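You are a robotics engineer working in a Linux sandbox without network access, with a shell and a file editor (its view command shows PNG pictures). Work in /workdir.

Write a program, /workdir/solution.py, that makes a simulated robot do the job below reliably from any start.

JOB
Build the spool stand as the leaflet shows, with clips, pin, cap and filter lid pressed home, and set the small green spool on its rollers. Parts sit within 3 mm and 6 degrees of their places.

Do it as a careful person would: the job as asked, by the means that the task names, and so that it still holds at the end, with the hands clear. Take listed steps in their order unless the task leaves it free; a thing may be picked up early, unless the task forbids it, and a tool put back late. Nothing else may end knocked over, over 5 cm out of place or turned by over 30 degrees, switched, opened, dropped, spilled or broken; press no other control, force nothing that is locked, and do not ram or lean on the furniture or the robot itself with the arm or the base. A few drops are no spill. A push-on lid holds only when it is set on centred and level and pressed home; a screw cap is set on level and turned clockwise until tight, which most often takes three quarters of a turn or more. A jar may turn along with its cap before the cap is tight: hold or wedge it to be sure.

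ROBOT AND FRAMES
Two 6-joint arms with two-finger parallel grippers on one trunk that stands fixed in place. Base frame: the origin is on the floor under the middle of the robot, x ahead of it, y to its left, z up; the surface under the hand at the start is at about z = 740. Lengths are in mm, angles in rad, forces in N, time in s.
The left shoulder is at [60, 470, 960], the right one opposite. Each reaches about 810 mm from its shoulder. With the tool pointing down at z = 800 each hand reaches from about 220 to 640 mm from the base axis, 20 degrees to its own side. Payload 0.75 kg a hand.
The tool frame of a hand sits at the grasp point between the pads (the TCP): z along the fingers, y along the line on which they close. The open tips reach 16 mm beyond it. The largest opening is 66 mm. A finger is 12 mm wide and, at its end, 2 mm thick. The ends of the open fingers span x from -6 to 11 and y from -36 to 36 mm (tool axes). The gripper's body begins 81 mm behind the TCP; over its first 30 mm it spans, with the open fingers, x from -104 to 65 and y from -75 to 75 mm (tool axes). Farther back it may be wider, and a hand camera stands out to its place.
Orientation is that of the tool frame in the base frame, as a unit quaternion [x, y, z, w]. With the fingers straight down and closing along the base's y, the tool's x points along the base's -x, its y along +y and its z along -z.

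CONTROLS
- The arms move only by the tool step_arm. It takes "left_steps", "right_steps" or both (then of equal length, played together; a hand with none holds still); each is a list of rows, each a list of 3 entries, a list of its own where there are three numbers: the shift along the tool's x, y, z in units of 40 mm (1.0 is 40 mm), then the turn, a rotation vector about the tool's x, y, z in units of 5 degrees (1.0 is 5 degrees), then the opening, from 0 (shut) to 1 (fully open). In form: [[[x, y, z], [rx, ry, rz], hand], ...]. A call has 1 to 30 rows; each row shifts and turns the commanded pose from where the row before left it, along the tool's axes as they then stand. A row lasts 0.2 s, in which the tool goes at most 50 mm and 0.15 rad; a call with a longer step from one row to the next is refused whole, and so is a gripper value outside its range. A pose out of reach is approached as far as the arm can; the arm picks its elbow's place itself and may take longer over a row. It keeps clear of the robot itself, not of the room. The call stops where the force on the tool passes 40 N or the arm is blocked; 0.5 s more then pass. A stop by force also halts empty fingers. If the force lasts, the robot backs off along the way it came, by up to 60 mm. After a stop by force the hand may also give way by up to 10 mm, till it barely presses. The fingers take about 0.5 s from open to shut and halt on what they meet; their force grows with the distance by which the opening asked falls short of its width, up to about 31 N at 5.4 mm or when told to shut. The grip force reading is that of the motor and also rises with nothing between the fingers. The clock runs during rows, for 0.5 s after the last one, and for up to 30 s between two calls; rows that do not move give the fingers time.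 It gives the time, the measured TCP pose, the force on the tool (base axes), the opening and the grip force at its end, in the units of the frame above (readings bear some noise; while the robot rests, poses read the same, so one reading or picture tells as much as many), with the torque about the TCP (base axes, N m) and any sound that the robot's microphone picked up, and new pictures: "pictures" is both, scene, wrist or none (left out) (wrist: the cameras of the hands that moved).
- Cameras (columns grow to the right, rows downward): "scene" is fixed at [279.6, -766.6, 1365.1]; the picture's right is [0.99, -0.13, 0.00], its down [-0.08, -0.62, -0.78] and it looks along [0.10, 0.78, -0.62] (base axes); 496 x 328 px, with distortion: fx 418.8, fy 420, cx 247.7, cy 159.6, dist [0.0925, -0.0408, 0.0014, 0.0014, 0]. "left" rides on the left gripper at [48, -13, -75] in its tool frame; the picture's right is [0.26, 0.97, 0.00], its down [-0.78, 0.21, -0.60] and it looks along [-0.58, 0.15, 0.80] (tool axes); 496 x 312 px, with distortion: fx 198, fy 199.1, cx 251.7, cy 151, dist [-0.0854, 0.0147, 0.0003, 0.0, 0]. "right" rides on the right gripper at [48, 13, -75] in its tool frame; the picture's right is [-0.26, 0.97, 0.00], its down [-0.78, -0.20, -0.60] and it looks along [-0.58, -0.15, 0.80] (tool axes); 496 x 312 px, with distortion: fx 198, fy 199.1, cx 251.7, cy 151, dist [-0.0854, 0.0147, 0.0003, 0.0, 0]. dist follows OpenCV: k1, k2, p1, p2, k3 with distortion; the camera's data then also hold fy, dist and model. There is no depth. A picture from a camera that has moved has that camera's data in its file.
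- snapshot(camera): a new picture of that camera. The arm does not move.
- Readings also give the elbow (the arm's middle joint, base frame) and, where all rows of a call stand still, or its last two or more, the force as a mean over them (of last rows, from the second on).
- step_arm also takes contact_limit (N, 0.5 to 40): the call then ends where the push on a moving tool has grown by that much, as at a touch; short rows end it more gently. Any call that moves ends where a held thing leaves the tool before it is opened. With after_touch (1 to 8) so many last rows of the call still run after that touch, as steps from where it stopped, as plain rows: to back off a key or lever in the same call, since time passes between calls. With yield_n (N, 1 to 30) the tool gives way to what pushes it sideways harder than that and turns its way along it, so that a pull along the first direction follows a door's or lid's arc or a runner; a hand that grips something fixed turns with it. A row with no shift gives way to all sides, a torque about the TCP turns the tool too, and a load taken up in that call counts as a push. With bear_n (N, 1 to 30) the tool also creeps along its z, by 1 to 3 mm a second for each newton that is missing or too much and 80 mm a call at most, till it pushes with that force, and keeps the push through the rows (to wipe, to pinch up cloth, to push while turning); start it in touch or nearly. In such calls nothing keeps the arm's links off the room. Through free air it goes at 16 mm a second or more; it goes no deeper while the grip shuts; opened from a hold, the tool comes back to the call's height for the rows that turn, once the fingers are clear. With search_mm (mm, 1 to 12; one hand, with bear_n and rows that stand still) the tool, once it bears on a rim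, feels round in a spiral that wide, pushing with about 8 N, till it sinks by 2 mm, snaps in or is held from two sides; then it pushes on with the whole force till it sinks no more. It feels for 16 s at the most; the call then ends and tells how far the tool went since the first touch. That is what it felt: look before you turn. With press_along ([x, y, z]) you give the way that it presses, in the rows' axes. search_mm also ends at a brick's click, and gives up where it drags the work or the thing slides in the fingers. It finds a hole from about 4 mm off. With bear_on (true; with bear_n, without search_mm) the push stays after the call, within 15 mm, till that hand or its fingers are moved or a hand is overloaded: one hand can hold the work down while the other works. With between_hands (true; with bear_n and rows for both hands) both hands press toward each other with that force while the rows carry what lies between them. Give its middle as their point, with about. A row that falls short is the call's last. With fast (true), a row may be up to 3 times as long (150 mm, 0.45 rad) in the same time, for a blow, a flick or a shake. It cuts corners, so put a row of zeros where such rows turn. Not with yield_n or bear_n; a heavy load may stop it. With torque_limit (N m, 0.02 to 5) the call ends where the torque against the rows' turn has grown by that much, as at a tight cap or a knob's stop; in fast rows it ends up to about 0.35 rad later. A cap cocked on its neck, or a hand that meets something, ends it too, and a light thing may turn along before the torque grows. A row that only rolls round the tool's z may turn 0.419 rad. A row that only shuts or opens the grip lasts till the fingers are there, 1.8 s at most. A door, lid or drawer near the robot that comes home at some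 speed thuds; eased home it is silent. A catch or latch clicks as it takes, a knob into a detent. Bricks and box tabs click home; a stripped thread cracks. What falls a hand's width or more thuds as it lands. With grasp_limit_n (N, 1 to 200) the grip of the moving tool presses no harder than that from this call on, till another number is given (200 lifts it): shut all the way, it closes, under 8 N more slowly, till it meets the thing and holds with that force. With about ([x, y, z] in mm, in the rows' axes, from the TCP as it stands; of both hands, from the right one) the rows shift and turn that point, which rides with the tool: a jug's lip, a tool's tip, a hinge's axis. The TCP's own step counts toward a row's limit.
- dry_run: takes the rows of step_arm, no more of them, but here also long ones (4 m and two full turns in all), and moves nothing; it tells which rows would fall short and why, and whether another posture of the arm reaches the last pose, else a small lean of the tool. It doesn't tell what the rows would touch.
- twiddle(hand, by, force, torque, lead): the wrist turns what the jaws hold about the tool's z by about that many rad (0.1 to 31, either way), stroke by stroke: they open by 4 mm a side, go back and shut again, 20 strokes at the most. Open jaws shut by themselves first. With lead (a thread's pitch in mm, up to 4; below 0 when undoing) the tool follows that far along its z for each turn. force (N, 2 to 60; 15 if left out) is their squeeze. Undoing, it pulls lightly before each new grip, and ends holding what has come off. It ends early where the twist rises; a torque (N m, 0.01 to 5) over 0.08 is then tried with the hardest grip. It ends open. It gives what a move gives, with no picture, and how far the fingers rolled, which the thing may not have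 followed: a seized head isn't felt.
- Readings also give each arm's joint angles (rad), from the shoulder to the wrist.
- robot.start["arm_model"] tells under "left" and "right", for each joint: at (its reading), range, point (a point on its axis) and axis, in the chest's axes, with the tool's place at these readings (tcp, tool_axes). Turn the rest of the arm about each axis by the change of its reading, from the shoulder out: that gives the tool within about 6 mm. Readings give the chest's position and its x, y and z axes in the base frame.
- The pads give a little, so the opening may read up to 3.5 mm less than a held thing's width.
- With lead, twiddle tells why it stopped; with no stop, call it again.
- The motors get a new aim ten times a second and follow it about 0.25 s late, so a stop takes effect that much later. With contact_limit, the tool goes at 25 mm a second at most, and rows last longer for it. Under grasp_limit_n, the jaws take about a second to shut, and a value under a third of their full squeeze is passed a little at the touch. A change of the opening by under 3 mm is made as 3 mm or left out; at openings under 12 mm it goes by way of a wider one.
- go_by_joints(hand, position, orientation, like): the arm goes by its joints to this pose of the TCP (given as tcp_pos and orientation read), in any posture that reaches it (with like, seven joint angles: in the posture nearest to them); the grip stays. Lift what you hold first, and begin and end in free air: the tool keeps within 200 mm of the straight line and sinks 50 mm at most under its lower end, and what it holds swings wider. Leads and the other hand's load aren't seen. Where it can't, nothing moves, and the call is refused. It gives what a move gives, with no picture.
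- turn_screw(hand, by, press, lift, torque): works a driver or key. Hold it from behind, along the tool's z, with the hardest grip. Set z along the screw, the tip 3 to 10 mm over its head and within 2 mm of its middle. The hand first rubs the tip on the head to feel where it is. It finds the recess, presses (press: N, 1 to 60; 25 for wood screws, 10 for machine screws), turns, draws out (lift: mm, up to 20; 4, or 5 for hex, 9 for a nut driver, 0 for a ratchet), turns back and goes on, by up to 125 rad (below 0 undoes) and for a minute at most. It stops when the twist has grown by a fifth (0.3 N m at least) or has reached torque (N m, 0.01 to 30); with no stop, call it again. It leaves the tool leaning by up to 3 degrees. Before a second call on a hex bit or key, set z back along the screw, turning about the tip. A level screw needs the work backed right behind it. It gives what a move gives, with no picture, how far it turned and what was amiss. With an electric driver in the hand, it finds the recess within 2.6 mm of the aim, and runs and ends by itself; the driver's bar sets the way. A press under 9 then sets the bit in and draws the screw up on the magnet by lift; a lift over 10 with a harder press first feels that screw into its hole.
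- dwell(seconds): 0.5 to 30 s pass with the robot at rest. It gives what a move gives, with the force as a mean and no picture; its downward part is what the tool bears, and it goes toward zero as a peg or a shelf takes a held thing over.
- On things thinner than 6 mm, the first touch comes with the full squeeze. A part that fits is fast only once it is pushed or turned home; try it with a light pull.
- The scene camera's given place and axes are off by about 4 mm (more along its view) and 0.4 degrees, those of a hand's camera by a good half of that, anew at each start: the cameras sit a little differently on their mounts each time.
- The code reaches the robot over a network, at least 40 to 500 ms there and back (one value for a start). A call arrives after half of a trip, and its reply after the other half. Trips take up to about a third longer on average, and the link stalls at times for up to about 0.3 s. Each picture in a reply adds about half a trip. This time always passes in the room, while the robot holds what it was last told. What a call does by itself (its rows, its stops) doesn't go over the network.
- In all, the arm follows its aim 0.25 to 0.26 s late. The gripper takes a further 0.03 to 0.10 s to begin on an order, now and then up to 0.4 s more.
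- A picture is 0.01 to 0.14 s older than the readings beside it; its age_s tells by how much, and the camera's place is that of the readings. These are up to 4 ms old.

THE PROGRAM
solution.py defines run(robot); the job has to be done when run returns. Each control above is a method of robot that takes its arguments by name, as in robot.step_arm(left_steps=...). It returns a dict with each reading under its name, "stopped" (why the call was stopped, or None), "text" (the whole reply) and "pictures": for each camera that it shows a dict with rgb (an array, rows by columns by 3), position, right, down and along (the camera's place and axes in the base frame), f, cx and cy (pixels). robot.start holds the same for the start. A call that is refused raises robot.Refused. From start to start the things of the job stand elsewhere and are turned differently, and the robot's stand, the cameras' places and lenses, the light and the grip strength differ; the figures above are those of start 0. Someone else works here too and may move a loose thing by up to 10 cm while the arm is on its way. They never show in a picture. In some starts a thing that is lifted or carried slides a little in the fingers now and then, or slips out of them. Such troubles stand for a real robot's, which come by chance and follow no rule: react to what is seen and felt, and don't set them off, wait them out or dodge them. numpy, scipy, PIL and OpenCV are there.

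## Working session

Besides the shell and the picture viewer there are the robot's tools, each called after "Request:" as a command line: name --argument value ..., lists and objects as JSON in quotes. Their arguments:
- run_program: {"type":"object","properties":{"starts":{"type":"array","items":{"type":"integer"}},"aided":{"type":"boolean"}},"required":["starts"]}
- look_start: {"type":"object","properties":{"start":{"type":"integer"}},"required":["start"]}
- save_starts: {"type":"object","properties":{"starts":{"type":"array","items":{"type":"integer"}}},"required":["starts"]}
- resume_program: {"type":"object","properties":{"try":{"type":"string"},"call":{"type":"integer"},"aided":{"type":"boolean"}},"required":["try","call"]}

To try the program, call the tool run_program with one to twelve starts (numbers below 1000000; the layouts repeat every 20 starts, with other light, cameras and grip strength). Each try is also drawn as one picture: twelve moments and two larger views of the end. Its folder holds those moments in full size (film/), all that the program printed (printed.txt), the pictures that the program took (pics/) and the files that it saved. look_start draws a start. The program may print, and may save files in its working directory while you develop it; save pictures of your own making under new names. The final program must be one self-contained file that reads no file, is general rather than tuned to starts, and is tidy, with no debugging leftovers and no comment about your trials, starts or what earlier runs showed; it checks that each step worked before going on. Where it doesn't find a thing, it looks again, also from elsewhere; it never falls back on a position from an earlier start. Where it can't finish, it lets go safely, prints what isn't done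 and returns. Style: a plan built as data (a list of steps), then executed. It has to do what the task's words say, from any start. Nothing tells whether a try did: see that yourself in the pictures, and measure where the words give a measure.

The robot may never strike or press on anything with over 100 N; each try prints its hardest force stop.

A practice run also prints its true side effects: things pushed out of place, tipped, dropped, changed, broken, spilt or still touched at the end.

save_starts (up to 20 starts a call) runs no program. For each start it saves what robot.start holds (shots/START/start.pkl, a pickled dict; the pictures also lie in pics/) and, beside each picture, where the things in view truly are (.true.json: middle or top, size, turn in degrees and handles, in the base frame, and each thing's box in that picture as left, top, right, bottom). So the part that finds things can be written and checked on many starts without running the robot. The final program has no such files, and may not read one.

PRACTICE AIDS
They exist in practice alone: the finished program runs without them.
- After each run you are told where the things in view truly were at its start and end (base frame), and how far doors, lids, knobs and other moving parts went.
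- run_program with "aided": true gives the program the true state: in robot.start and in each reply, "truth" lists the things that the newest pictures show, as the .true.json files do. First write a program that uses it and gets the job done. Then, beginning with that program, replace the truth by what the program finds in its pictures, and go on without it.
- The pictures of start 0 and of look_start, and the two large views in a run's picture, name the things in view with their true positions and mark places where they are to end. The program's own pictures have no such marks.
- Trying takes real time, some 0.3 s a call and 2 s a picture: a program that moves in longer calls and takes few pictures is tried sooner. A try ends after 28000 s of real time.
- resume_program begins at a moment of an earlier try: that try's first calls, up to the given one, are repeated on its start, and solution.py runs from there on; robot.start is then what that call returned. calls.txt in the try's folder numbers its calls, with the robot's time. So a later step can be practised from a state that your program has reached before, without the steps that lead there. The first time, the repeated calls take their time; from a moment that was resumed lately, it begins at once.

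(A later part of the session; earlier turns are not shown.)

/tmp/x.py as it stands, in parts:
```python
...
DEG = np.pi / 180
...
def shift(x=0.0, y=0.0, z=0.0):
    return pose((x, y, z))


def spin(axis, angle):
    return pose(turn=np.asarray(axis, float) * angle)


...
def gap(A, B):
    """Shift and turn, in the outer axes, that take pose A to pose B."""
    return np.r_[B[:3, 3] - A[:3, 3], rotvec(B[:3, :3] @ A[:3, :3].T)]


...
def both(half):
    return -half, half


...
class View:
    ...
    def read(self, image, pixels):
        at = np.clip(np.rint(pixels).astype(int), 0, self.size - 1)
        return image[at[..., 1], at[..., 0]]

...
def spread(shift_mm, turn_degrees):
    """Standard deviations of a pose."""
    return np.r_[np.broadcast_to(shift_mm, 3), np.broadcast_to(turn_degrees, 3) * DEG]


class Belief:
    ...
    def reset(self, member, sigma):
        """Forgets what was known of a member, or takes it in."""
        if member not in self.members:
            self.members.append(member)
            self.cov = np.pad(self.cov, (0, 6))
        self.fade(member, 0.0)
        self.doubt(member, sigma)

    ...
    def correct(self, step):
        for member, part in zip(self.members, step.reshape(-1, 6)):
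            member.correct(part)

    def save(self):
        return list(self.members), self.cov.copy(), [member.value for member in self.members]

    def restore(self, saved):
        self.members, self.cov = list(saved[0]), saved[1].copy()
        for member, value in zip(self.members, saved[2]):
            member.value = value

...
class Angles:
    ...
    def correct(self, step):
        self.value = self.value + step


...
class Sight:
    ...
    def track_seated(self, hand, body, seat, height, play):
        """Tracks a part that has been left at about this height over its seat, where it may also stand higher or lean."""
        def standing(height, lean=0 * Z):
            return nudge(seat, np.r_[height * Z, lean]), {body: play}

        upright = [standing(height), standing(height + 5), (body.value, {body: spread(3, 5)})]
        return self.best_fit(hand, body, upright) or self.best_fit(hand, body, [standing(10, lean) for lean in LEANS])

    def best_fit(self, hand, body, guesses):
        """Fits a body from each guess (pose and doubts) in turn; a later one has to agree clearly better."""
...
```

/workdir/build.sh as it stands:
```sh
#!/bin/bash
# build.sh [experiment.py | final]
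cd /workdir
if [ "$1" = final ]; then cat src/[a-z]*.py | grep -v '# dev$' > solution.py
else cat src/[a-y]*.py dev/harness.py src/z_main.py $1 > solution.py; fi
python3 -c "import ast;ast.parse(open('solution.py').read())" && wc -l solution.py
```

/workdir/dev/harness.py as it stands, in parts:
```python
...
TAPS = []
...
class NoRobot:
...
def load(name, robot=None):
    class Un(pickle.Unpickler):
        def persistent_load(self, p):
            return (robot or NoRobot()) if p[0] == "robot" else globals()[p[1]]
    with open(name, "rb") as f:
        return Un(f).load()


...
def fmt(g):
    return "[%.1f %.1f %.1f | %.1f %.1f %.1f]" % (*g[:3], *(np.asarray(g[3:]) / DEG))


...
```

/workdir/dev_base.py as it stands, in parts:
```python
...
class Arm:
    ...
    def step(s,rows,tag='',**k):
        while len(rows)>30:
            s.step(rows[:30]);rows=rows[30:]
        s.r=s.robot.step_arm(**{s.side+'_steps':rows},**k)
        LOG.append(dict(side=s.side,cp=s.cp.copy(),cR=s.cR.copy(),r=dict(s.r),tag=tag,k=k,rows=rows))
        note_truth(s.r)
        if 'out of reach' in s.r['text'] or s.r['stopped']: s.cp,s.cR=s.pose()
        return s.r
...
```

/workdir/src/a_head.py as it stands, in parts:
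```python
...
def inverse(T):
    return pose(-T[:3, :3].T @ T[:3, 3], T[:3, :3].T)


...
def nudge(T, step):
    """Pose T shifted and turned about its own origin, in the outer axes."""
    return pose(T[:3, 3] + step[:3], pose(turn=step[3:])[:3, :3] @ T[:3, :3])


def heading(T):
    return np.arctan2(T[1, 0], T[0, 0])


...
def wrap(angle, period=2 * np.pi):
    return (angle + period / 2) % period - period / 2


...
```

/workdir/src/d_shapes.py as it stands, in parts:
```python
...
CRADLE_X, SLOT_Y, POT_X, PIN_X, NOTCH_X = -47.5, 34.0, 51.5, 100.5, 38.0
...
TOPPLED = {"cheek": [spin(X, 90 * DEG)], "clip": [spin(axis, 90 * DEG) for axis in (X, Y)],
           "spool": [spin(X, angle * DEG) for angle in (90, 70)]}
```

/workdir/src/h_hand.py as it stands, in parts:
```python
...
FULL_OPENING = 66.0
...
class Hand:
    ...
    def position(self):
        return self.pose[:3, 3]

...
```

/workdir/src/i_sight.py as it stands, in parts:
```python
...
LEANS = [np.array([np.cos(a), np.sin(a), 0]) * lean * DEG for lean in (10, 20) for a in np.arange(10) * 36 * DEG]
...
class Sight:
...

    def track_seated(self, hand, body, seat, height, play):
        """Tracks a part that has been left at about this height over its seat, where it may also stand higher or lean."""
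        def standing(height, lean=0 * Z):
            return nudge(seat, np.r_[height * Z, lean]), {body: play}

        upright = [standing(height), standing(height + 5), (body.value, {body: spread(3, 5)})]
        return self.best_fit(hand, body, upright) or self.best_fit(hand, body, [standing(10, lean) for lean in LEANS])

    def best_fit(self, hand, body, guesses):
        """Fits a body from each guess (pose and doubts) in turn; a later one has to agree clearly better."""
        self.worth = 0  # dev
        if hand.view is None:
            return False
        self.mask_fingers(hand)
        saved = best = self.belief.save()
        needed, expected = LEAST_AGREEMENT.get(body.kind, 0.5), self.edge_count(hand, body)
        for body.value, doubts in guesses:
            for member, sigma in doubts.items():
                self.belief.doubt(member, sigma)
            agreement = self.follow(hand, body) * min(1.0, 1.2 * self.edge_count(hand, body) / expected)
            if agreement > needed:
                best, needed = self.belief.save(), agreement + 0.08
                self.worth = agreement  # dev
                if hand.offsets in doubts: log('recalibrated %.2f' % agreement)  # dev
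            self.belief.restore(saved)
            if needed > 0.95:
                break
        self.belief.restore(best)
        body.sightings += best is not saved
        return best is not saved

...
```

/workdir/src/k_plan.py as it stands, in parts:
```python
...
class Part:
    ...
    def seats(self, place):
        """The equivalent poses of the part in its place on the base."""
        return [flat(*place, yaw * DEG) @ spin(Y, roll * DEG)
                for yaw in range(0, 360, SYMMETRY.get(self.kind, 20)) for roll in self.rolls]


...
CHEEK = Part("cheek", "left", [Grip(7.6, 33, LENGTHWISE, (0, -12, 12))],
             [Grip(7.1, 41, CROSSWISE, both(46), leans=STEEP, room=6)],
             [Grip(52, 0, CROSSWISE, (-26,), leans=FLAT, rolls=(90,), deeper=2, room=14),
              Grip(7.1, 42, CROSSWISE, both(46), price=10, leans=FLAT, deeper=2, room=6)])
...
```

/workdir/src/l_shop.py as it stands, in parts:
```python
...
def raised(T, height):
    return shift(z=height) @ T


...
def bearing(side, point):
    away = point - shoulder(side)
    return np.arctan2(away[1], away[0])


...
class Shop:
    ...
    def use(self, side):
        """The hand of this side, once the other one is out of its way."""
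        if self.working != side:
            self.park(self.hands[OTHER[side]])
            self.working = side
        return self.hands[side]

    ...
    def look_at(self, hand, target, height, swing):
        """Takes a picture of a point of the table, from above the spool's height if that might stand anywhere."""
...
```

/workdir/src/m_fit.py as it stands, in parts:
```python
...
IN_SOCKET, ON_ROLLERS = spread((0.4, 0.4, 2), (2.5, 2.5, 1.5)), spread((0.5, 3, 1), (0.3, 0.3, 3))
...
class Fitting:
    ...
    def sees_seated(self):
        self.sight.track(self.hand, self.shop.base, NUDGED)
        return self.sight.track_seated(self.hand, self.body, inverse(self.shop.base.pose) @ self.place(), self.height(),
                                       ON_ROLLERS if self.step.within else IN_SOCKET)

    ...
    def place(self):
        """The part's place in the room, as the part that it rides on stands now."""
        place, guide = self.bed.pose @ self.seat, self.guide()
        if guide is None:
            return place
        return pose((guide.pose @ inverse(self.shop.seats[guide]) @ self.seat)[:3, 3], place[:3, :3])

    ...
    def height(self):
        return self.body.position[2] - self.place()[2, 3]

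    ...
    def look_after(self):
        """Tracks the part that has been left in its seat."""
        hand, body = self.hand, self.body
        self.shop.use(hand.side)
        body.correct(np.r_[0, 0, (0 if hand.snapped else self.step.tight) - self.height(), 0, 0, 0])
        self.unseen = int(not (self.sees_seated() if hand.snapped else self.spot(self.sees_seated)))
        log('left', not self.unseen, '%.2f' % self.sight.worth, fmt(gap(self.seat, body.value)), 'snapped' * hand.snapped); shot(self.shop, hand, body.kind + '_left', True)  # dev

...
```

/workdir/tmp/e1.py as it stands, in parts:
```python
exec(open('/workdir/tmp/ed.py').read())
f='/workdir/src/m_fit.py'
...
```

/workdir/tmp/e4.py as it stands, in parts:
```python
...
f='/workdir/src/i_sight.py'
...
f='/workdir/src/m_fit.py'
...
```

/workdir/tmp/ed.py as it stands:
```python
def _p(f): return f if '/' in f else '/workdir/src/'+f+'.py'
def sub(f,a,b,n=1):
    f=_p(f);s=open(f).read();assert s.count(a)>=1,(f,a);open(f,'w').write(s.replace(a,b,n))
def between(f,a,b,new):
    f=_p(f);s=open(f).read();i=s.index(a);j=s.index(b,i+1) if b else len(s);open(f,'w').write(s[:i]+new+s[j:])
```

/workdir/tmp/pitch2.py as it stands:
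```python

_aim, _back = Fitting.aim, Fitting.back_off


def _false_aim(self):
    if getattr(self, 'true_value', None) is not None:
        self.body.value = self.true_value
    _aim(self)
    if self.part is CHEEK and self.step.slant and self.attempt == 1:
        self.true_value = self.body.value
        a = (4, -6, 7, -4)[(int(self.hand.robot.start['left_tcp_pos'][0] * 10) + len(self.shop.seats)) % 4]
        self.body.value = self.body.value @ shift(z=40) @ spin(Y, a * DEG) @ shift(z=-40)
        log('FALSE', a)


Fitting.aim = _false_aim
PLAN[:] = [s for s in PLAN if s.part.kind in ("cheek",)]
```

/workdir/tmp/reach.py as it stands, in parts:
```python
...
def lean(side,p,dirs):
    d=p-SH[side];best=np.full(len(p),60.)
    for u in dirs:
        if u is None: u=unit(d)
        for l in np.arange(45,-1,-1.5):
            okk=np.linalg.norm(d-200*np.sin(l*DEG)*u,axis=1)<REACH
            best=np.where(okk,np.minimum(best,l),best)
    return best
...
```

```bash
cd /workdir && python3 - <<'E'
exec(open('/workdir/tmp/ed.py').read())
sub('i_sight','''        upright = [standing(height), standing(height + 5), (body.value, {body: spread(3, 5)})]
        return self.best_fit(hand, body, upright) or''','''        likely = [standing(height), standing(height + 5), (body.value, {body: spread(3, 5)})]
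        likely += [(seat @ T, {body: spread((3, 1, 0.7), 1.5)}) for T in ASKEW.get(body.kind, ())]
        return self.best_fit(hand, body, likely) or''')
sub('d_shapes','''           "spool": [spin(X, angle * DEG) for angle in (90, 70)]}
''','''           "spool": [spin(X, angle * DEG) for angle in (90, 70)]}
# How a part comes to rest in its seat when one of its ends has missed it.
ASKEW = {"cheek": [shift(4 * end, 0, 7.3) @ spin(Y, -8.4 * end * DEG) for end in (1, -1)]}
''')
E
cat > tmp/seated.py <<'E'
import sys,glob,pickle,os,io,contextlib
os.environ['OMP_NUM_THREADS']=os.environ['OPENBLAS_NUM_THREADS']='1'
src=''.join(open(f).read() for f in sorted(glob.glob('/workdir/src/[a-y]*.py'))+['/workdir/dev/harness.py','/workdir/src/z_main.py'])
exec(src)
def job(f):
    shop=load(f);TAPS[:]=[NoRobot()];hand=shop.hands[shop.working]
    body=[b for b in shop.sight.bodies if b.kind=='cheek' and b.carrier is shop.base and b not in shop.seats][0]
    seat=min([s for y in both(SLOT_Y) for s in CHEEK.seats((CRADLE_X,y,-14))],key=lambda s:np.linalg.norm(gap(s,body.value)*(1,1,1,30,30,30)))
    before=gap(seat,body.value);out=[]
    shop.belief.reset(body,spread(.5,.5));body.value=seat
    saved=shop.belief.save()
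    for g in [(seat,{body:IN_SOCKET})]+[(seat @ T, {body: spread((3, 1, 0.7), 1.5)}) for T in ASKEW['cheek']]:
        shop.sight.best_fit(hand,body,[g]);out.append('%.2f z%.1f p%.1f'%(shop.sight.worth,gap(seat,body.value)[2],gap(seat,body.value)[4]/DEG));shop.belief.restore(saved)
    shop.sight.track_seated(hand,body,seat,0,IN_SOCKET)
    return f[-38:-15],out,fmt(gap(seat,body.value))
from multiprocessing import Pool
for r in Pool(2).map(job,[f for p in sys.argv[1].split(',') for f in sorted(glob.glob(f'/workdir/runs/{p}*/v*cheek_left.pkl'))]): print(*r)
E
python3 tmp/seated.py 064,063
```

```text
runs/064_start461/v0103 ['0.91 z-0.5 p-0.2', '0.73 z6.4 p-10.0', '0.80 z7.6 p5.1'] [0.3 -0.1 -0.5 | -0.3 -0.2 0.2]
runs/064_start461/v0175 ['0.76 z4.0 p-2.7', '0.69 z8.3 p8.4', '0.57 z7.2 p-9.6'] [-0.7 -0.5 4.0 | -0.5 -2.7 -0.2]
runs/064_start461/v0193 ['0.81 z-0.9 p-0.0', '0.57 z8.0 p5.4', '0.00 z0.0 p0.0'] [0.0 -0.0 -0.9 | -0.2 -0.0 0.0]
runs/064_start465/v0049 ['0.83 z-1.4 p-0.3', '0.61 z6.4 p-6.0', '0.57 z7.1 p11.2'] [0.0 -0.2 -1.4 | 0.0 -0.3 -0.0]
runs/064_start465/v0084 ['0.87 z-1.1 p0.4', '0.66 z4.8 p-8.4', '0.76 z7.2 p9.1'] [-0.1 0.1 -1.1 | 0.2 0.4 0.0]
runs/064_start476/v0056 ['0.65 z1.4 p2.7', '0.00 z0.0 p0.0', '0.70 z7.1 p-9.5'] [0.5 -0.2 1.4 | 0.0 2.7 0.8]
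runs/064_start476/v0073 ['0.87 z-1.7 p-0.5', '0.91 z6.7 p-8.8', '0.66 z6.9 p8.9'] [-0.1 0.1 -1.7 | 0.1 -0.5 0.1]
runs/064_start478/v0059 ['0.56 z2.5 p0.1', '0.51 z6.7 p7.7', '0.89 z6.6 p-8.7'] [1.0 -0.3 11.2 | 0.5 -2.7 0.5]
runs/064_start478/v0075 ['0.91 z-1.4 p-0.8', '0.73 z7.3 p6.5', '0.72 z6.6 p-6.3'] [0.1 -0.1 -1.4 | -0.1 -0.8 0.0]
runs/064_start478/v0099 ['0.80 z-1.0 p0.1', '0.62 z6.2 p9.5', '0.74 z6.6 p-5.1'] [0.1 0.4 -1.0 | 0.5 0.1 0.2]
runs/063_start472/v0052 ['0.86 z-1.7 p1.6', '0.72 z6.7 p8.5', '0.72 z7.6 p-7.7'] [0.1 0.1 -1.7 | 0.3 1.6 0.1]
runs/063_start472/v0069 ['0.91 z-1.3 p-0.4', '0.86 z6.5 p-7.6', '0.86 z6.1 p6.2'] [-0.2 0.1 -1.3 | -0.0 -0.4 0.1]
runs/063_start473/v0054 ['0.90 z-1.0 p0.1', '0.86 z7.6 p6.7', '0.81 z7.5 p-4.5'] [0.0 -0.1 -1.0 | 0.2 0.1 0.0]
runs/063_start473/v0069 ['0.88 z-1.0 p-0.7', '0.89 z6.1 p-4.8', '0.86 z6.2 p7.1'] [0.0 0.5 -1.0 | 0.9 -0.7 -0.1]
runs/063_start474/v0051 ['0.87 z-1.5 p-0.3', '0.60 z6.9 p10.6', '0.73 z6.6 p-5.5'] [0.1 0.7 -1.5 | 0.7 -0.3 -0.1]
runs/063_start474/v0070 ['0.87 z-1.0 p-0.6', '0.88 z5.1 p-5.1', '0.81 z5.8 p6.2'] [-0.1 0.1 -1.0 | 0.1 -0.6 0.0]
runs/063_start475/v0057 ['0.94 z-1.3 p-0.5', '0.84 z6.9 p5.3', '0.82 z6.8 p-6.6'] [0.1 -0.1 -1.3 | -0.1 -0.5 0.1]
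runs/063_start475/v0076 ['0.86 z-1.4 p-0.6', '0.82 z6.6 p-9.4', '0.96 z7.5 p7.8'] [-6.7 -0.2 7.5 | 1.2 7.8 1.1]
runs/063_start476/v0062 ['0.87 z-1.4 p-0.0', '0.62 z5.9 p10.1', '0.75 z6.8 p-3.6'] [0.2 -0.1 -1.4 | -0.0 -0.0 0.1]
runs/063_start476/v0320 ['0.89 z-1.2 p0.4', '0.78 z6.6 p-9.9', '0.63 z6.7 p9.7'] [0.1 -0.1 -1.2 | 0.1 0.4 0.3]
runs/063_start477/v0056 ['0.87 z0.4 p-0.5', '0.88 z7.6 p6.1', '0.62 z7.7 p-8.6'] [-0.4 0.2 0.4 | 0.2 -0.5 0.0]
runs/063_start477/v0078 ['0.74 z-1.1 p0.5', '0.68 z6.4 p-5.9', '0.68 z6.8 p8.7'] [-0.2 0.0 1.3 | 0.2 -1.9 -0.2]
runs/063_start478/v0051 ['0.90 z-1.1 p-0.1', '0.72 z7.9 p8.6', '0.58 z6.4 p-7.5'] [0.3 -0.2 -1.1 | -0.3 -0.1 0.1]
runs/063_start478/v0066 ['0.86 z-1.4 p-0.6', '0.72 z7.2 p-10.4', '0.56 z7.8 p8.9'] [0.1 0.8 -1.4 | 1.0 -0.6 0.0]
runs/063_start479/v0051 ['0.84 z-1.3 p0.4', '0.82 z6.6 p-6.2', '0.76 z6.9 p5.7'] [0.3 -0.7 -1.3 | -0.2 0.4 -0.1]
runs/063_start479/v0074 ['0.79 z-1.7 p-1.9', '0.69 z7.1 p-7.8', '0.88 z6.7 p7.1'] [-7.2 0.1 6.7 | 1.0 7.1 0.8]
runs/063_start480/v0052 ['0.81 z-1.7 p-0.8', '0.62 z6.6 p9.4', '0.63 z6.3 p-6.8'] [0.2 -0.1 -1.7 | 0.3 -0.8 0.0]
runs/063_start480/v0070 ['0.54 z-0.9 p0.7', '0.68 z4.9 p-8.1', '0.63 z5.9 p7.7'] [-0.7 0.2 -0.8 | 0.5 0.8 0.1]
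runs/063_start481/v0054 ['0.85 z-0.8 p-0.1', '0.79 z5.8 p6.8', '0.77 z6.5 p-7.0'] [-0.5 0.8 -0.8 | 0.9 -0.1 0.0]
runs/063_start481/v0070 ['0.86 z-1.1 p0.0', '0.86 z6.0 p-4.3', '0.81 z6.5 p8.5'] [-0.2 0.2 -1.1 | 0.0 0.0 0.1]
runs/063_start482/v0053 ['0.80 z-0.9 p-0.2', '0.78 z6.7 p7.6', '0.77 z6.5 p-5.4'] [-0.2 0.1 -0.9 | 0.3 -0.2 -0.2]
runs/063_start482/v0072 ['0.85 z-0.9 p0.1', '0.85 z6.3 p-4.7', '0.83 z6.7 p6.1'] [-0.0 0.0 -0.9 | 0.2 0.1 -0.0]
runs/063_start483/v0053 ['0.84 z-1.5 p-0.6', '0.54 z7.5 p7.9', '0.73 z6.8 p-5.7'] [0.6 0.6 -1.5 | 0.6 -0.6 -0.0]
runs/063_start483/v0068 ['0.00 z0.0 p0.0', '0.72 z7.5 p-8.6', '0.58 z8.1 p6.3'] [1.6 0.6 -0.4 | 0.8 -3.4 -0.2]
```

```bash
cd /workdir && python3 - <<'E'
exec(open('/workdir/tmp/ed.py').read())
between('i_sight','    def track_seated(','    def best_fit(','''    def track_seated(self, hand, body, seat, play):
        """Tracks a part that has been left in its seat, where it may also stand higher than believed, or lean."""
        likely = [(body.value, {body: play}), (shift(z=5) @ body.value, {body: play}), (body.value, {body: spread(3, 5)})]
        likely += [(seat @ T, {body: spread((3, 1, 0.7), 1.5)}) for T in ASKEW.get(body.kind, ())]
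        leaning = [(nudge(seat, np.r_[10 * Z, lean]), {body: play}) for lean in LEANS]
        return self.best_fit(hand, body, likely) or self.best_fit(hand, body, leaning)

''')
sub('m_fit','''inverse(self.shop.base.pose) @ self.place(), self.height(),
''','''inverse(self.shop.base.pose) @ self.place(),
''')
sub('m_fit','''        """Tracks the part that has been left in its seat."""
        hand, body = self.hand, self.body
        self.shop.use(hand.side)
        body.correct(np.r_[0, 0, (0 if hand.snapped else self.step.tight) - self.height(), 0, 0, 0])
''','''        """Tracks the part that has been left in its seat, from its side if a slant would not show end-on."""
        hand, body = self.hand, self.body
        self.shop.use(hand.side)
        body.value = inverse(self.shop.base.pose) @ raised(self.place(), 0 if hand.snapped else self.step.tight)
        if body.kind in ASKEW:
            across = wrap(heading(body.pose) + np.pi / 2 - bearing(hand.side, body.position), np.pi) / DEG
            hand.grip = FULL_OPENING
            self.shop.look_at(hand, body.position[:2], 170, np.clip(across, -50, 50))
''')
E
grep -n "def between" -A6 tmp/ed.py; grep -n "def track_seated" -A10 src/i_sight.py; grep -n "def wrap" -A4 src/a_head.py;  grep -n "def heading" -A4 src/a_head.py; ./build.sh tmp/pitch2.py
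```

```text
4:def between(f,a,b,new):
5-    f=_p(f);s=open(f).read();i=s.index(a);j=s.index(b,i+1) if b else len(s);open(f,'w').write(s[:i]+new+s[j:])
122:    def track_seated(self, hand, body, seat, play):
123-        """Tracks a part that has been left in its seat, where it may also stand higher than believed, or lean."""
124-        likely = [(body.value, {body: play}), (shift(z=5) @ body.value, {body: play}), (body.value, {body: spread(3, 5)})]
125-        likely += [(seat @ T, {body: spread((3, 1, 0.7), 1.5)}) for T in ASKEW.get(body.kind, ())]
126-        leaning = [(nudge(seat, np.r_[10 * Z, lean]), {body: play}) for lean in LEANS]
127-        return self.best_fit(hand, body, likely) or self.best_fit(hand, body, leaning)
128-
129-    def best_fit(self, hand, body, guesses):
130-        """Fits a body from each guess (pose and doubts) in turn; a later one has to agree clearly better."""
131-        self.worth = 0  # dev
132-        if hand.view is None:
75:def wrap(angle, period=2 * np.pi):
76-    return (angle + period / 2) % period - period / 2
77-
78-
79-def skew(v):
62:def heading(T):
63-    return np.arctan2(T[1, 0], T[0, 0])
64-
65-
66-def tilt(T):
2373 solution.py
```

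Request:
run_program --starts '[476,461,478,483,477]' --aided true

```text
start 476: the program ran to its end; ended at 319 s after 146 calls; force stops 0; side effects: none; picture: runs/065_start476/film.png
truly, at the start (base frame, mm): spool stand base middle [484.0, 33.0, 750.0], turned 47.0 degrees; side cheek middle [364.0, 355.0, 770.0], turned -73.0 degrees; spool roller middle [409.0, 276.0, 758.0], turned -73.0 degrees; side cheek middle [422.0, 372.0, 770.0], turned -73.0 degrees; spool roller middle [424.0, 223.0, 758.0], turned -73.0 degrees; filter pot middle [455.0, -168.0, 761.0], turned -88.0 degrees; filter wad middle [458.0, -238.0, 759.0], turned -88.0 degrees; guide pulley middle [533.0, -235.0, 751.0], turned -88.0 degrees; small green spool middle [518.0, 345.0, 814.0], turned -73.0 degrees; axle clip middle [380.0, -166.0, 756.0], turned -88.0 degrees; axle clip middle [382.0, -221.0, 756.0], turned -88.0 degrees; axle clip middle [385.0, -276.0, 756.0], turned -88.0 degrees; axle clip middle [387.0, -331.0, 756.0], turned -88.0 degrees; filter lid middle [461.0, -313.0, 752.0], turned -88.0 degrees; pulley pin middle [530.0, -165.0, 764.0], turned -88.0 degrees; pin cap middle [536.0, -310.0, 751.0], turned -88.0 degrees
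truly, at the end (base frame, mm): spool stand base middle [426.0, -22.0, 750.0], turned -16.0 degrees; side cheek middle [371.0, -41.0, 772.0], turned 164.0 degrees; side cheek middle [390.0, 24.0, 772.0], turned 164.0 degrees; filter pot middle [455.0, -168.0, 761.0], turned -88.0 degrees; filter wad middle [458.0, -238.0, 759.0], turned -88.0 degrees; guide pulley middle [533.0, -235.0, 751.0], turned -88.0 degrees; small green spool middle [518.0, 345.0, 814.0], turned -74.0 degrees; axle clip middle [380.0, -166.0, 756.0], turned -88.0 degrees; axle clip middle [382.0, -221.0, 756.0], turned -88.0 degrees; axle clip middle [385.0, -276.0, 756.0], turned -88.0 degrees; axle clip middle [387.0, -331.0, 756.0], turned -88.0 degrees; filter lid middle [461.0, -313.0, 752.0], turned -88.0 degrees; pulley pin middle [530.0, -165.0, 764.0], turned -88.0 degrees; pin cap middle [536.0, -310.0, 751.0], turned -88.0 degrees; spool stand parts tray middle [461.0, 327.0, 746.0], turned -74.0 degrees; spool stand fittings tray middle [463.0, -248.0, 748.0], turned -88.0 degrees

start 461: the program ran to its end; ended at 300 s after 153 calls; force stops 0; side effects: none; picture: runs/065_start461/film.png
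truly, at the start (base frame, mm): spool stand base middle [476.0, 100.0, 750.0], turned -74.0 degrees; side cheek middle [331.0, 474.0, 770.0], turned -85.0 degrees; spool roller middle [359.0, 387.0, 758.0], turned -85.0 degrees; side cheek middle [391.0, 479.0, 770.0], turned -85.0 degrees; spool roller middle [364.0, 333.0, 758.0], turned -85.0 degrees; filter pot middle [389.0, -148.0, 761.0], turned -75.0 degrees; filter wad middle [407.0, -215.0, 759.0], turned -75.0 degrees; guide pulley middle [480.0, -195.0, 751.0], turned -75.0 degrees; small green spool middle [480.0, 434.0, 814.0], turned -85.0 degrees; axle clip middle [315.0, -163.0, 756.0], turned -75.0 degrees; axle clip middle [330.0, -216.0, 756.0], turned -75.0 degrees; axle clip middle [344.0, -269.0, 756.0], turned -75.0 degrees; axle clip middle [359.0, -322.0, 756.0], turned -75.0 degrees; filter lid middle [427.0, -287.0, 752.0], turned -75.0 degrees; pulley pin middle [461.0, -128.0, 764.0], turned -75.0 degrees; pin cap middle [500.0, -267.0, 751.0], turned -75.0 degrees
truly, at the end (base frame, mm): spool stand base middle [330.0, 36.0, 750.0], turned 146.0 degrees; side cheek middle [350.0, -19.0, 772.0], turned -35.0 degrees; spool roller middle [359.0, 387.0, 758.0], turned -85.0 degrees; side cheek middle [388.0, 38.0, 772.0], turned 145.0 degrees; spool roller middle [364.0, 333.0, 758.0], turned -85.0 degrees; filter pot middle [389.0, -148.0, 761.0], turned -75.0 degrees; filter wad middle [407.0, -215.0, 759.0], turned -75.0 degrees; guide pulley middle [480.0, -195.0, 751.0], turned -75.0 degrees; small green spool middle [481.0, 434.0, 814.0], turned -85.0 degrees; axle clip middle [315.0, -163.0, 756.0], turned -75.0 degrees; axle clip middle [330.0, -216.0, 756.0], turned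 -75.0 degrees; axle clip middle [344.0, -269.0, 756.0], turned -75.0 degrees; axle clip middle [359.0, -322.0, 756.0], turned -75.0 degrees; filter lid middle [427.0, -287.0, 752.0], turned -75.0 degrees; pulley pin middle [461.0, -128.0, 764.0], turned -75.0 degrees; pin cap middle [500.0, -267.0, 751.0], turned -75.0 degrees

start 478: the program ran to its end; ended at 258 s after 104 calls; force stops 0; side effects: none; picture: runs/065_start478/film.png
truly, at the start (base frame, mm): spool stand base middle [429.0, -9.0, 750.0], turned -52.0 degrees; side cheek middle [363.0, 340.0, 770.0], turned -85.0 degrees; spool roller middle [391.0, 253.0, 758.0], turned -85.0 degrees; side cheek middle [423.0, 345.0, 770.0], turned -85.0 degrees; spool roller middle [396.0, 198.0, 758.0], turned -85.0 degrees; filter pot middle [475.0, -221.0, 761.0], turned -88.0 degrees; filter wad middle [477.0, -291.0, 759.0], turned -88.0 degrees; guide pulley middle [552.0, -288.0, 751.0], turned -88.0 degrees; small green spool middle [512.0, 299.0, 814.0], turned -85.0 degrees; axle clip middle [399.0, -218.0, 756.0], turned -88.0 degrees; axle clip middle [401.0, -273.0, 756.0], turned -88.0 degrees; axle clip middle [403.0, -328.0, 756.0], turned -88.0 degrees; axle clip middle [405.0, -383.0, 756.0], turned -88.0 degrees; filter lid middle [480.0, -366.0, 752.0], turned -88.0 degrees; pulley pin middle [550.0, -218.0, 764.0], turned -88.0 degrees; pin cap middle [555.0, -363.0, 751.0], turned -88.0 degrees
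truly, at the end (base frame, mm): spool stand base middle [425.0, -21.0, 750.0], turned -38.0 degrees; side cheek middle [366.0, -18.0, 772.0], turned -38.0 degrees; spool roller middle [391.0, 253.0, 758.0], turned -85.0 degrees; side cheek middle [408.0, 35.0, 772.0], turned 142.0 degrees; spool roller middle [395.0, 198.0, 758.0], turned -85.0 degrees; filter pot middle [475.0, -221.0, 761.0], turned -88.0 degrees; filter wad middle [477.0, -291.0, 759.0], turned -88.0 degrees; guide pulley middle [552.0, -288.0, 751.0], turned -88.0 degrees; small green spool middle [512.0, 299.0, 814.0], turned -85.0 degrees; axle clip middle [399.0, -218.0, 756.0], turned -88.0 degrees; axle clip middle [401.0, -273.0, 756.0], turned -88.0 degrees; axle clip middle [403.0, -328.0, 756.0], turned -88.0 degrees; axle clip middle [405.0, -383.0, 756.0], turned -88.0 degrees; filter lid middle [480.0, -366.0, 752.0], turned -88.0 degrees; pulley pin middle [550.0, -218.0, 764.0], turned -88.0 degrees; pin cap middle [555.0, -363.0, 751.0], turned -88.0 degrees

start 483: the program ran to its end; ended at 288 s after 125 calls; force stops 0; side effects: none; picture: runs/065_start483/film.png
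truly, at the start (base frame, mm): spool stand base middle [486.0, 37.0, 750.0], turned 67.0 degrees; side cheek middle [345.0, 430.0, 770.0], turned -87.0 degrees; spool roller middle [369.0, 342.0, 758.0], turned -87.0 degrees; side cheek middle [405.0, 433.0, 770.0], turned -87.0 degrees; spool roller middle [372.0, 287.0, 758.0], turned -87.0 degrees; filter pot middle [432.0, -186.0, 761.0], turned -80.0 degrees; filter wad middle [443.0, -255.0, 759.0], turned -80.0 degrees; guide pulley middle [517.0, -242.0, 751.0], turned -80.0 degrees; small green spool middle [493.0, 383.0, 814.0], turned -87.0 degrees; axle clip middle [357.0, -193.0, 756.0], turned -80.0 degrees; axle clip middle [366.0, -247.0, 756.0], turned -80.0 degrees; axle clip middle [375.0, -302.0, 756.0], turned -80.0 degrees; axle clip middle [384.0, -356.0, 756.0], turned -80.0 degrees; filter lid middle [456.0, -329.0, 752.0], turned -80.0 degrees; pulley pin middle [506.0, -173.0, 764.0], turned -80.0 degrees; pin cap middle [530.0, -316.0, 751.0], turned -80.0 degrees
truly, at the end (base frame, mm): spool stand base middle [428.0, -21.0, 750.0], turned -24.0 degrees; side cheek middle [370.0, -33.0, 772.0], turned -24.0 degrees; spool roller middle [369.0, 342.0, 758.0], turned -87.0 degrees; side cheek middle [399.0, 29.0, 772.0], turned -24.0 degrees; spool roller middle [372.0, 287.0, 758.0], turned -87.0 degrees; filter pot middle [432.0, -186.0, 761.0], turned -80.0 degrees; filter wad middle [443.0, -255.0, 759.0], turned -80.0 degrees; guide pulley middle [517.0, -242.0, 751.0], turned -80.0 degrees; small green spool middle [493.0, 383.0, 814.0], turned -87.0 degrees; axle clip middle [357.0, -193.0, 756.0], turned -80.0 degrees; axle clip middle [366.0, -247.0, 756.0], turned -80.0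 degrees; axle clip middle [375.0, -302.0, 756.0], turned -80.0 degrees; axle clip middle [384.0, -356.0, 756.0], turned -80.0 degrees; filter lid middle [456.0, -329.0, 752.0], turned -80.0 degrees; pulley pin middle [506.0, -173.0, 764.0], turned -80.0 degrees; pin cap middle [530.0, -316.0, 751.0], turned -80.0 degrees

start 477: the program ran to its end; ended at 284 s after 141 calls; force stops 0; side effects: none; picture: runs/065_start477/film.png
truly, at the start (base frame, mm): spool stand base middle [396.0, 18.0, 750.0], turned -140.0 degrees; side cheek middle [321.0, 359.0, 770.0], turned -80.0 degrees; spool roller middle [356.0, 274.0, 758.0], turned -80.0 degrees; side cheek middle [381.0, 369.0, 770.0], turned -80.0 degrees; spool roller middle [366.0, 220.0, 758.0], turned -80.0 degrees; filter pot middle [425.0, -254.0, 761.0], turned -102.0 degrees; filter wad middle [409.0, -322.0, 759.0], turned -102.0 degrees; guide pulley middle [483.0, -338.0, 751.0], turned -102.0 degrees; small green spool middle [473.0, 331.0, 814.0], turned -80.0 degrees; axle clip middle [352.0, -233.0, 756.0], turned -102.0 degrees; axle clip middle [341.0, -286.0, 756.0], turned -102.0 degrees; axle clip middle [329.0, -340.0, 756.0], turned -102.0 degrees; axle clip middle [317.0, -394.0, 756.0], turned -102.0 degrees; filter lid middle [393.0, -395.0, 752.0], turned -102.0 degrees; pulley pin middle [498.0, -270.0, 764.0], turned -102.0 degrees; pin cap middle [466.0, -412.0, 751.0], turned -102.0 degrees
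truly, at the end (base frame, mm): spool stand base middle [315.0, -46.0, 750.0], turned -102.0 degrees; side cheek middle [358.0, -7.0, 772.0], turned -102.0 degrees; spool roller middle [356.0, 274.0, 758.0], turned -80.0 degrees; side cheek middle [292.0, 8.0, 772.0], turned 78.0 degrees; spool roller middle [365.0, 220.0, 758.0], turned -80.0 degrees; filter pot middle [425.0, -254.0, 761.0], turned -102.0 degrees; filter wad middle [409.0, -322.0, 759.0], turned -102.0 degrees; guide pulley middle [483.0, -338.0, 751.0], turned -102.0 degrees; small green spool middle [473.0, 331.0, 814.0], turned -80.0 degrees; axle clip middle [352.0, -233.0, 756.0], turned -102.0 degrees; axle clip middle [341.0, -286.0, 756.0], turned -102.0 degrees; axle clip middle [329.0, -340.0, 756.0], turned -102.0 degrees; axle clip middle [317.0, -394.0, 756.0], turned -102.0 degrees; filter lid middle [393.0, -395.0, 752.0], turned -102.0 degrees; pulley pin middle [498.0, -270.0, 764.0], turned -102.0 degrees; pin cap middle [466.0, -412.0, 751.0], turned -102.0 degrees
```

```bash
cd /workdir && for s in 476 461 478 483 477; do echo "# $s"; grep -E "FALSE|left |attempt| try " runs/065_start$s/printed.txt | awk '{ if ($2=="try") printf "t%s ", $6; else if ($2=="FALSE") printf "| F%s ",$3; else if ($2!="==") print $0}' | cut -c1-500; done; python3 tmp/seated.py 065; python3 - <<'E'
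import cv2,glob,numpy as np
a=[cv2.resize(cv2.imread(f),(496,312)) for f in sorted(glob.glob('/workdir/runs/065_*/v*cheek_left.jpg'))[:6]]
cv2.imwrite('/workdir/tmp/o.png',np.vstack([np.hstack(a[:3]),np.hstack(a[3:6])]))
E
```

```text
# 476
| F-6 t13.2 t11.9 | F-6 t12.9 t11.9 | F-6 t11.6 t11.5 t11.2 | F-6 t14.9 t10.8 t10.3 t8.9 t6.7  72 left True 0.97 [-2.9 0.2 6.1 | 1.2 8.0 0.4] 
cheek in its slot, attempt 1: the part stands proud of its place
t14.2 t6.2 t0.3  94 left True 0.99 [-0.2 -0.7 0.4 | -0.5 0.2 0.1] 
| F7 t12.6 t11.1 t11.2 | F7 t13.6 t8.8 t6.7 122 left True 0.98 [9.1 0.4 8.3 | 0.1 -8.8 -0.2] 
cheek in its slot, attempt 1: the part stands proud of its place
t13.5 t10.3 t4.7 t-0.7 144 left True 0.98 [0.1 0.9 0.4 | 0.8 0.2 -0.0] 
# 461
| F4 t12.8 t7.6 t2.6 t2.1  58 left True 0.94 [-0.4 -0.3 -0.1 | -0.6 0.2 0.1] 
| F-6 t11.4 t7.2 t3.1 t3.1 | F-6 t16.4 t13.2 t12.2 | F-6 t13.8 t12.4 | F-6 t14.5 t13.5 | F-6 t14.1 t12.2 | F-6 t15.4 t13.7 t13.4 | F-6 t13.8 t12.5 | F-6 t11.9 t10.8 t7.1 t6.0 131 left True 0.95 [1.5 -0.3 6.1 | -0.6 -7.3 0.1] 
cheek in its slot, attempt 1: the part stands proud of its place
t12.4 t7.7 t-0.2 151 left True 0.92 [0.6 -0.6 0.3 | -0.6 -0.3 -0.2] 
# 478
| F-6 t15.0 t8.5 t9.2 t7.5 | F-6 t13.5 t12.1 | F-6 t13.6 t9.5 t9.4  66 left True 0.98 [1.8 0.6 7.5 | 0.4 -7.6 -0.4] 
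cheek in its slot, attempt 1: the part stands proud of its place
t10.6 t8.0 t0.3  84 left True 0.97 [-0.2 0.4 -0.3 | 0.7 0.0 0.1] 
| F7 t13.6 t3.9 t2.3 102 left True 0.92 [0.2 0.4 0.3 | 0.3 0.5 -0.3] 
# 483
| F7 t12.4 t8.2 t4.5 t4.4 | F7 t17.6 | F7 t13.5 t13.0 | F7 t11.3 t10.2 t10.1  72 left True 0.96 [-8.7 0.4 7.5 | 0.7 9.0 0.0] 
cheek in its slot, attempt 1: the part stands proud of its place
t13.7 t7.5 t1.7  94 left True 0.98 [-0.5 -0.9 0.2 | -0.3 0.1 0.1] 
| F-4 t22.2 | F-4 t14.3 t6.7 t2.7 t2.7 123 left True 0.94 [-0.2 0.7 0.3 | 0.7 0.2 -0.1] 
# 477
| F4 t14.5 t10.0 t8.5 t4.2 t4.3 | F4 t14.7 t11.3 t10.3 | F4 t15.0 t10.1 t11.9 | F4 t14.1 t8.7 t4.0 t3.7  80 left True 0.93 [0.5 -0.8 0.6 | -0.6 -0.3 -0.1] 
| F-6 t12.0 t8.1 t5.2 | F-6 t15.5 t11.5 t11.9 | F-6 t15.3 t10.8 t8.6 t6.2 117 left True 0.92 [-2.9 -0.5 7.7 | 0.1 7.7 -0.4] 
cheek in its slot, attempt 1: the part stands proud of its place
t13.1 t8.3 t-0.3 139 left True 0.95 [-0.2 -0.8 0.7 | -0.5 -0.1 -0.1] multiprocessing.pool.RemoteTraceback: 
"""
Traceback (most recent call last):
  File "/workdir/tmp/seated.py", line 14, in job
    shop.sight.track_seated(hand,body,seat,0,IN_SOCKET)
    ~~~~~~~~~~~~~~~~~~~~~~~^^^^^^^^^^^^^^^^^^^^^^^^^^^^
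TypeError: Sight.track_seated() takes 5 positional arguments but 6 were given
"""

The above exception was the direct cause of the following exception:

Traceback (most recent call last):
  File "/workdir/tmp/seated.py", line 17, in <module>
    for r in Pool(2).map(job,[f for p in sys.argv[1].split(',') for f in sorted(glob.glob(f'/workdir/runs/{p}*/v*cheek_left.pkl'))]): print(*r)
             ~~~~~~~~~~~^^^^^^^^^^^^^^^^^^^^^^^^^^^^^^^^^^^^^^^^^^^^^^^^^^^^^^^^^^^^^^^^^^^^^^^^^^^^^^^^^^^^^^^^^^^^^^^^^^^^^^^^^^^^
TypeError: Sight.track_seated() takes 5 positional arguments but 6 were given
```

View /workdir/tmp/o.png

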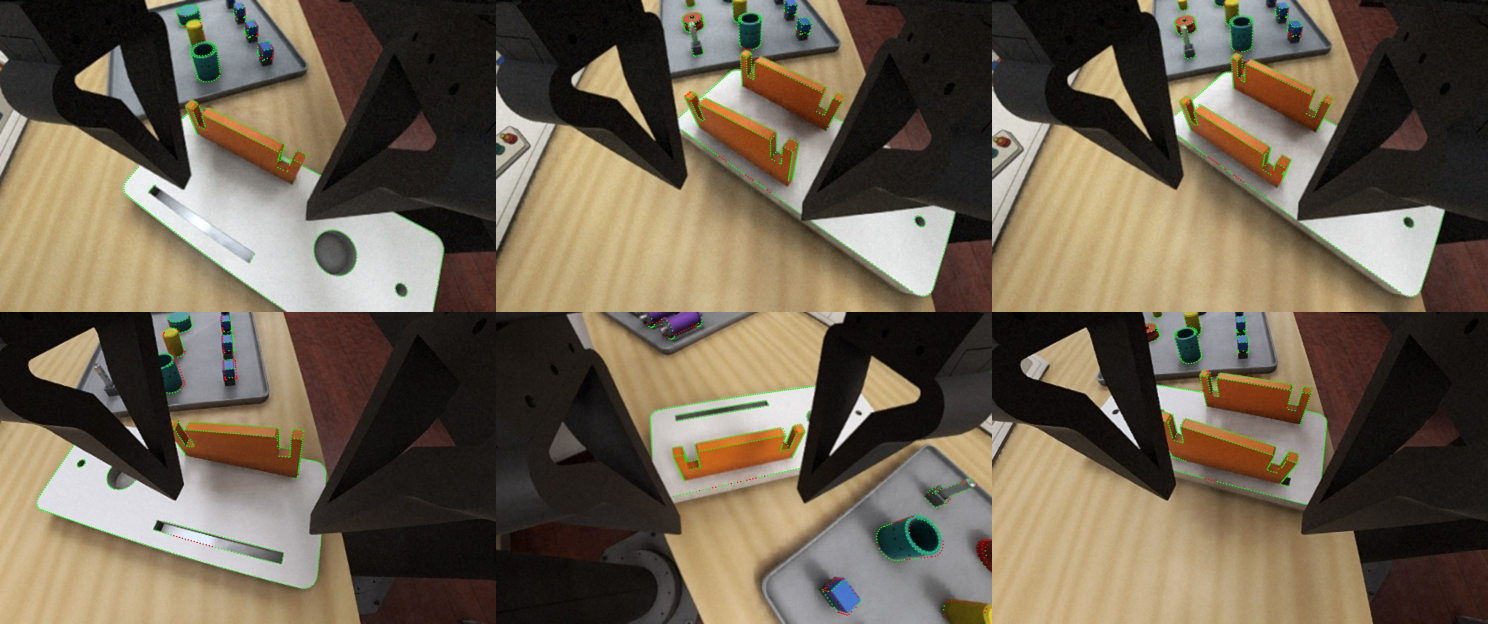

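```bash
cd /workdir && mkdir -p old/src_065 && cp src/* old/src_065/ && grep -H "not in the fingers" runs/0[3-6]*/printed.txt | grep -v "058_\|060_\|057_" | cut -c6-100; grep -l "left the tool" runs/*/printed.txt | cut -c6-18 | tr '\n' ' '; ls runs/063_start472 | grep -v "^v0\|^ck" ; head -c 600 runs/063_start472/calls.txt
```

```text
030_start33/printed.txt:pin in its hole, attempt 4: the part is not in the fingers
030_start33/printed.txt:pin in its hole, attempt 5: the part is not in the fingers
030_start33/printed.txt:pin in its hole, attempt 6: the part is not in the fingers
030_start33/printed.txt:Giving up: the part is not in the fingers. Not done: pin in its hole, p
032_start37/printed.txt:clip over an axle, attempt 1: the part is not in the fingers
032_start44/printed.txt:roller in its notches, attempt 1: the part is not in the fingers
032_start47/printed.txt:pin in its hole, attempt 3: the part is not in the fingers
032_start47/printed.txt:pin in its hole, attempt 4: the part is not in the fingers
032_start47/printed.txt:pin in its hole, attempt 6: the part is not in the fingers
032_start47/printed.txt:Giving up: the part is not in the fingers. Not done: pin in its hole, p
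047_start442/printed.txt:roller in its notches, attempt 1: the part is not in the fingers
047_start445/printed.txt:spool on the rollers, attempt 1: the part is not in the fingers
049_start450/printed.txt:roller in its notches, attempt 1: the part is not in the fingers
049_start454/printed.txt:roller in its notches, attempt 1: the part is not in the fingers
049_start454/printed.txt:clip over an axle, attempt 2: the part is not in the fingers
049_start454/printed.txt:clip over an axle, attempt 3: the part is not in the fingers
049_start454/printed.txt:clip over an axle, attempt 4: the part is not in the fingers
049_start454/printed.txt:clip over an axle, attempt 6: the part is not in the fingers
049_start454/printed.txt:clip over an axle, attempt 8: the part is not in the fingers
049_start454/printed.txt:Giving up: the part is not in the fingers. Not done: clip over an axle
049_start459/printed.txt:roller in its notches, attempt 1: the part is not in the fingers
049_start459/printed.txt:wad in the pot, attempt 2: the part is not in the fingers
059_start460/printed.txt:wad in the pot, attempt 2: the part is not in the fingers
059_start471/printed.txt:roller in its notches, attempt 1: the part is not in the fingers
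calls.txt
film
film.png
log.pkl
pics
printed.txt
replies.pkl
solution.py
1 1.4 s step_arm
2 2.4 s go_by_joints
3 5.6 s step_arm
4 6.7 s step_arm
5 7.7 s go_by_joints
6 10.6 s step_arm
7 14.7 s step_arm
8 19.7 s step_arm
9 23.5 s step_arm
10 28.0 s step_arm
11 32.8 s step_arm
12 36.6 s step_arm
13 39.8 s step_arm
14 43.8 s step_arm
15 49.1 s step_arm
16 53.8 s step_arm
17 57.7 s step_arm
18 62.4 s step_arm
19 67.5 s step_arm
20 71.7 s step_arm
21 73.3 s step_arm
22 74.2 s step_arm
23 75.7 s step_arm
24 76.6 s step_arm
25 78.3 s step_arm
26 79.6 s step_arm
27 86.3 s step_arm
28 87.4 s step_arm
29 88.8 s step_arm
30 90.3 s step_arm
31 91.5 s step_arm
32 92.8 s step_ar
```

```bash
cd /workdir && grep -B8 -A14 "not in the fingers" runs/059_start471/printed.txt | grep -v "^$" | cut -c1-150; python3 - <<'E'
import pickle,re
R=pickle.load(open('/workdir/runs/059_start471/replies.pkl','rb'))[1:]
for c,n,k,r in R:
    if 'left the tool' in r['text'] or 'thud' in r['text']: print(c,[l for l in r['text'].split('\n') if 'left the' in l or 'heard' in l],r['left_tcp_pos'],r['left_opening'])
import glob
for f in sorted(glob.glob('/workdir/runs/06[3]*/replies.pkl')+glob.glob('/workdir/runs/059*/replies.pkl')):
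    for c,n,k,r in pickle.load(open(f,'rb'))[1:]:
        if 'left the tool' in r['text']: print(f[14:27],c,[l for l in r['text'].split('\n') if 'left the' in l or 'heard' in l])
E
```

```text
 68 try 9.3 [0.2 0.4 8.5 | -2.9 -4.6 0.2] [ 2.4 -3.   2.5] 
 69 try 2.5 [0.1 0.3 0.5 | 0.1 0.3 -0.2] [-11.6  14.1   2.3] 
 72 left True 0.87 [-1.1 0.5 -1.5 | 0.3 2.4 0.1] 
 72 == roller in its notches left price 4 lean 0/5
 73 hover True 0.83 [0.2 0.0 0.6 | -0.0 -0.6 0.2]
 74 around True 0.76 [-0.7 -3.7 -1.4 | 0.1 -0.3 -0.6]
 76 shut 20.5 33.3 True 0.77 [-0.0 0.3 -0.9 | -0.0 -0.4 -0.3]
 80 forget roller [374.4 262.8 790.4]
roller in its notches, attempt 1: the part is not in the fingers
 83 found roller [372.6 265.  761.5] 0.94 0.83
 84 == roller in its notches left price 4 lean 0/5
 85 hover True 0.90 [-0.3 -0.1 0.5 | -0.5 0.2 0.2]
 86 around True 0.74 [1.0 -0.4 -0.3 | 0.4 -0.2 -0.4]
 88 shut 20.8 32.9 True 0.71 [-0.5 0.2 -0.1 | -0.0 -0.8 -0.7]
 90 seat 0.97 [0.1 3.1 59.2 | -0.0 0.7 0.3]
 90 load 0.89 [0.7 0.1 -0.1 | -0.1 -0.4 0.4]
 91 seat 1.00 [-1.5 -2.3 35.5 | 0.4 -0.2 -0.7]
 92 try 27.5 [-1.9 -2.8 29.7 | -0.1 -0.2 -0.3] [-1.   1.   5.7] 
 93 try 27.5 [-0.4 0.0 25.9 | -0.1 0.0 0.1] [-2.7  2.6  4.5] 
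 94 try 19.8 [1.1 -1.8 23.3 | -0.6 -0.3 -0.0] [-0.6  0.1  9.1] 
 95 seat 0.98 [0.4 1.1 60.2 | 0.3 0.1 -0.2]
 95 load 0.86 [0.6 0.0 -0.8 | 0.0 -13.7 0.4]
 96 seat 0.93 [-2.7 1.8 67.6 | -0.7 -0.1 0.2]
77 ['stopped in row 3 (left hand): the held thing left the tool; the commanded pose is now the measured one'] [377.9, 261.3, 800.6] 0.0
059_start471/ 77 ['stopped in row 3 (left hand): the held thing left the tool; the commanded pose is now the measured one']
```

```bash
cd /workdir && ./build.sh
```

```text
2356 solution.py
```

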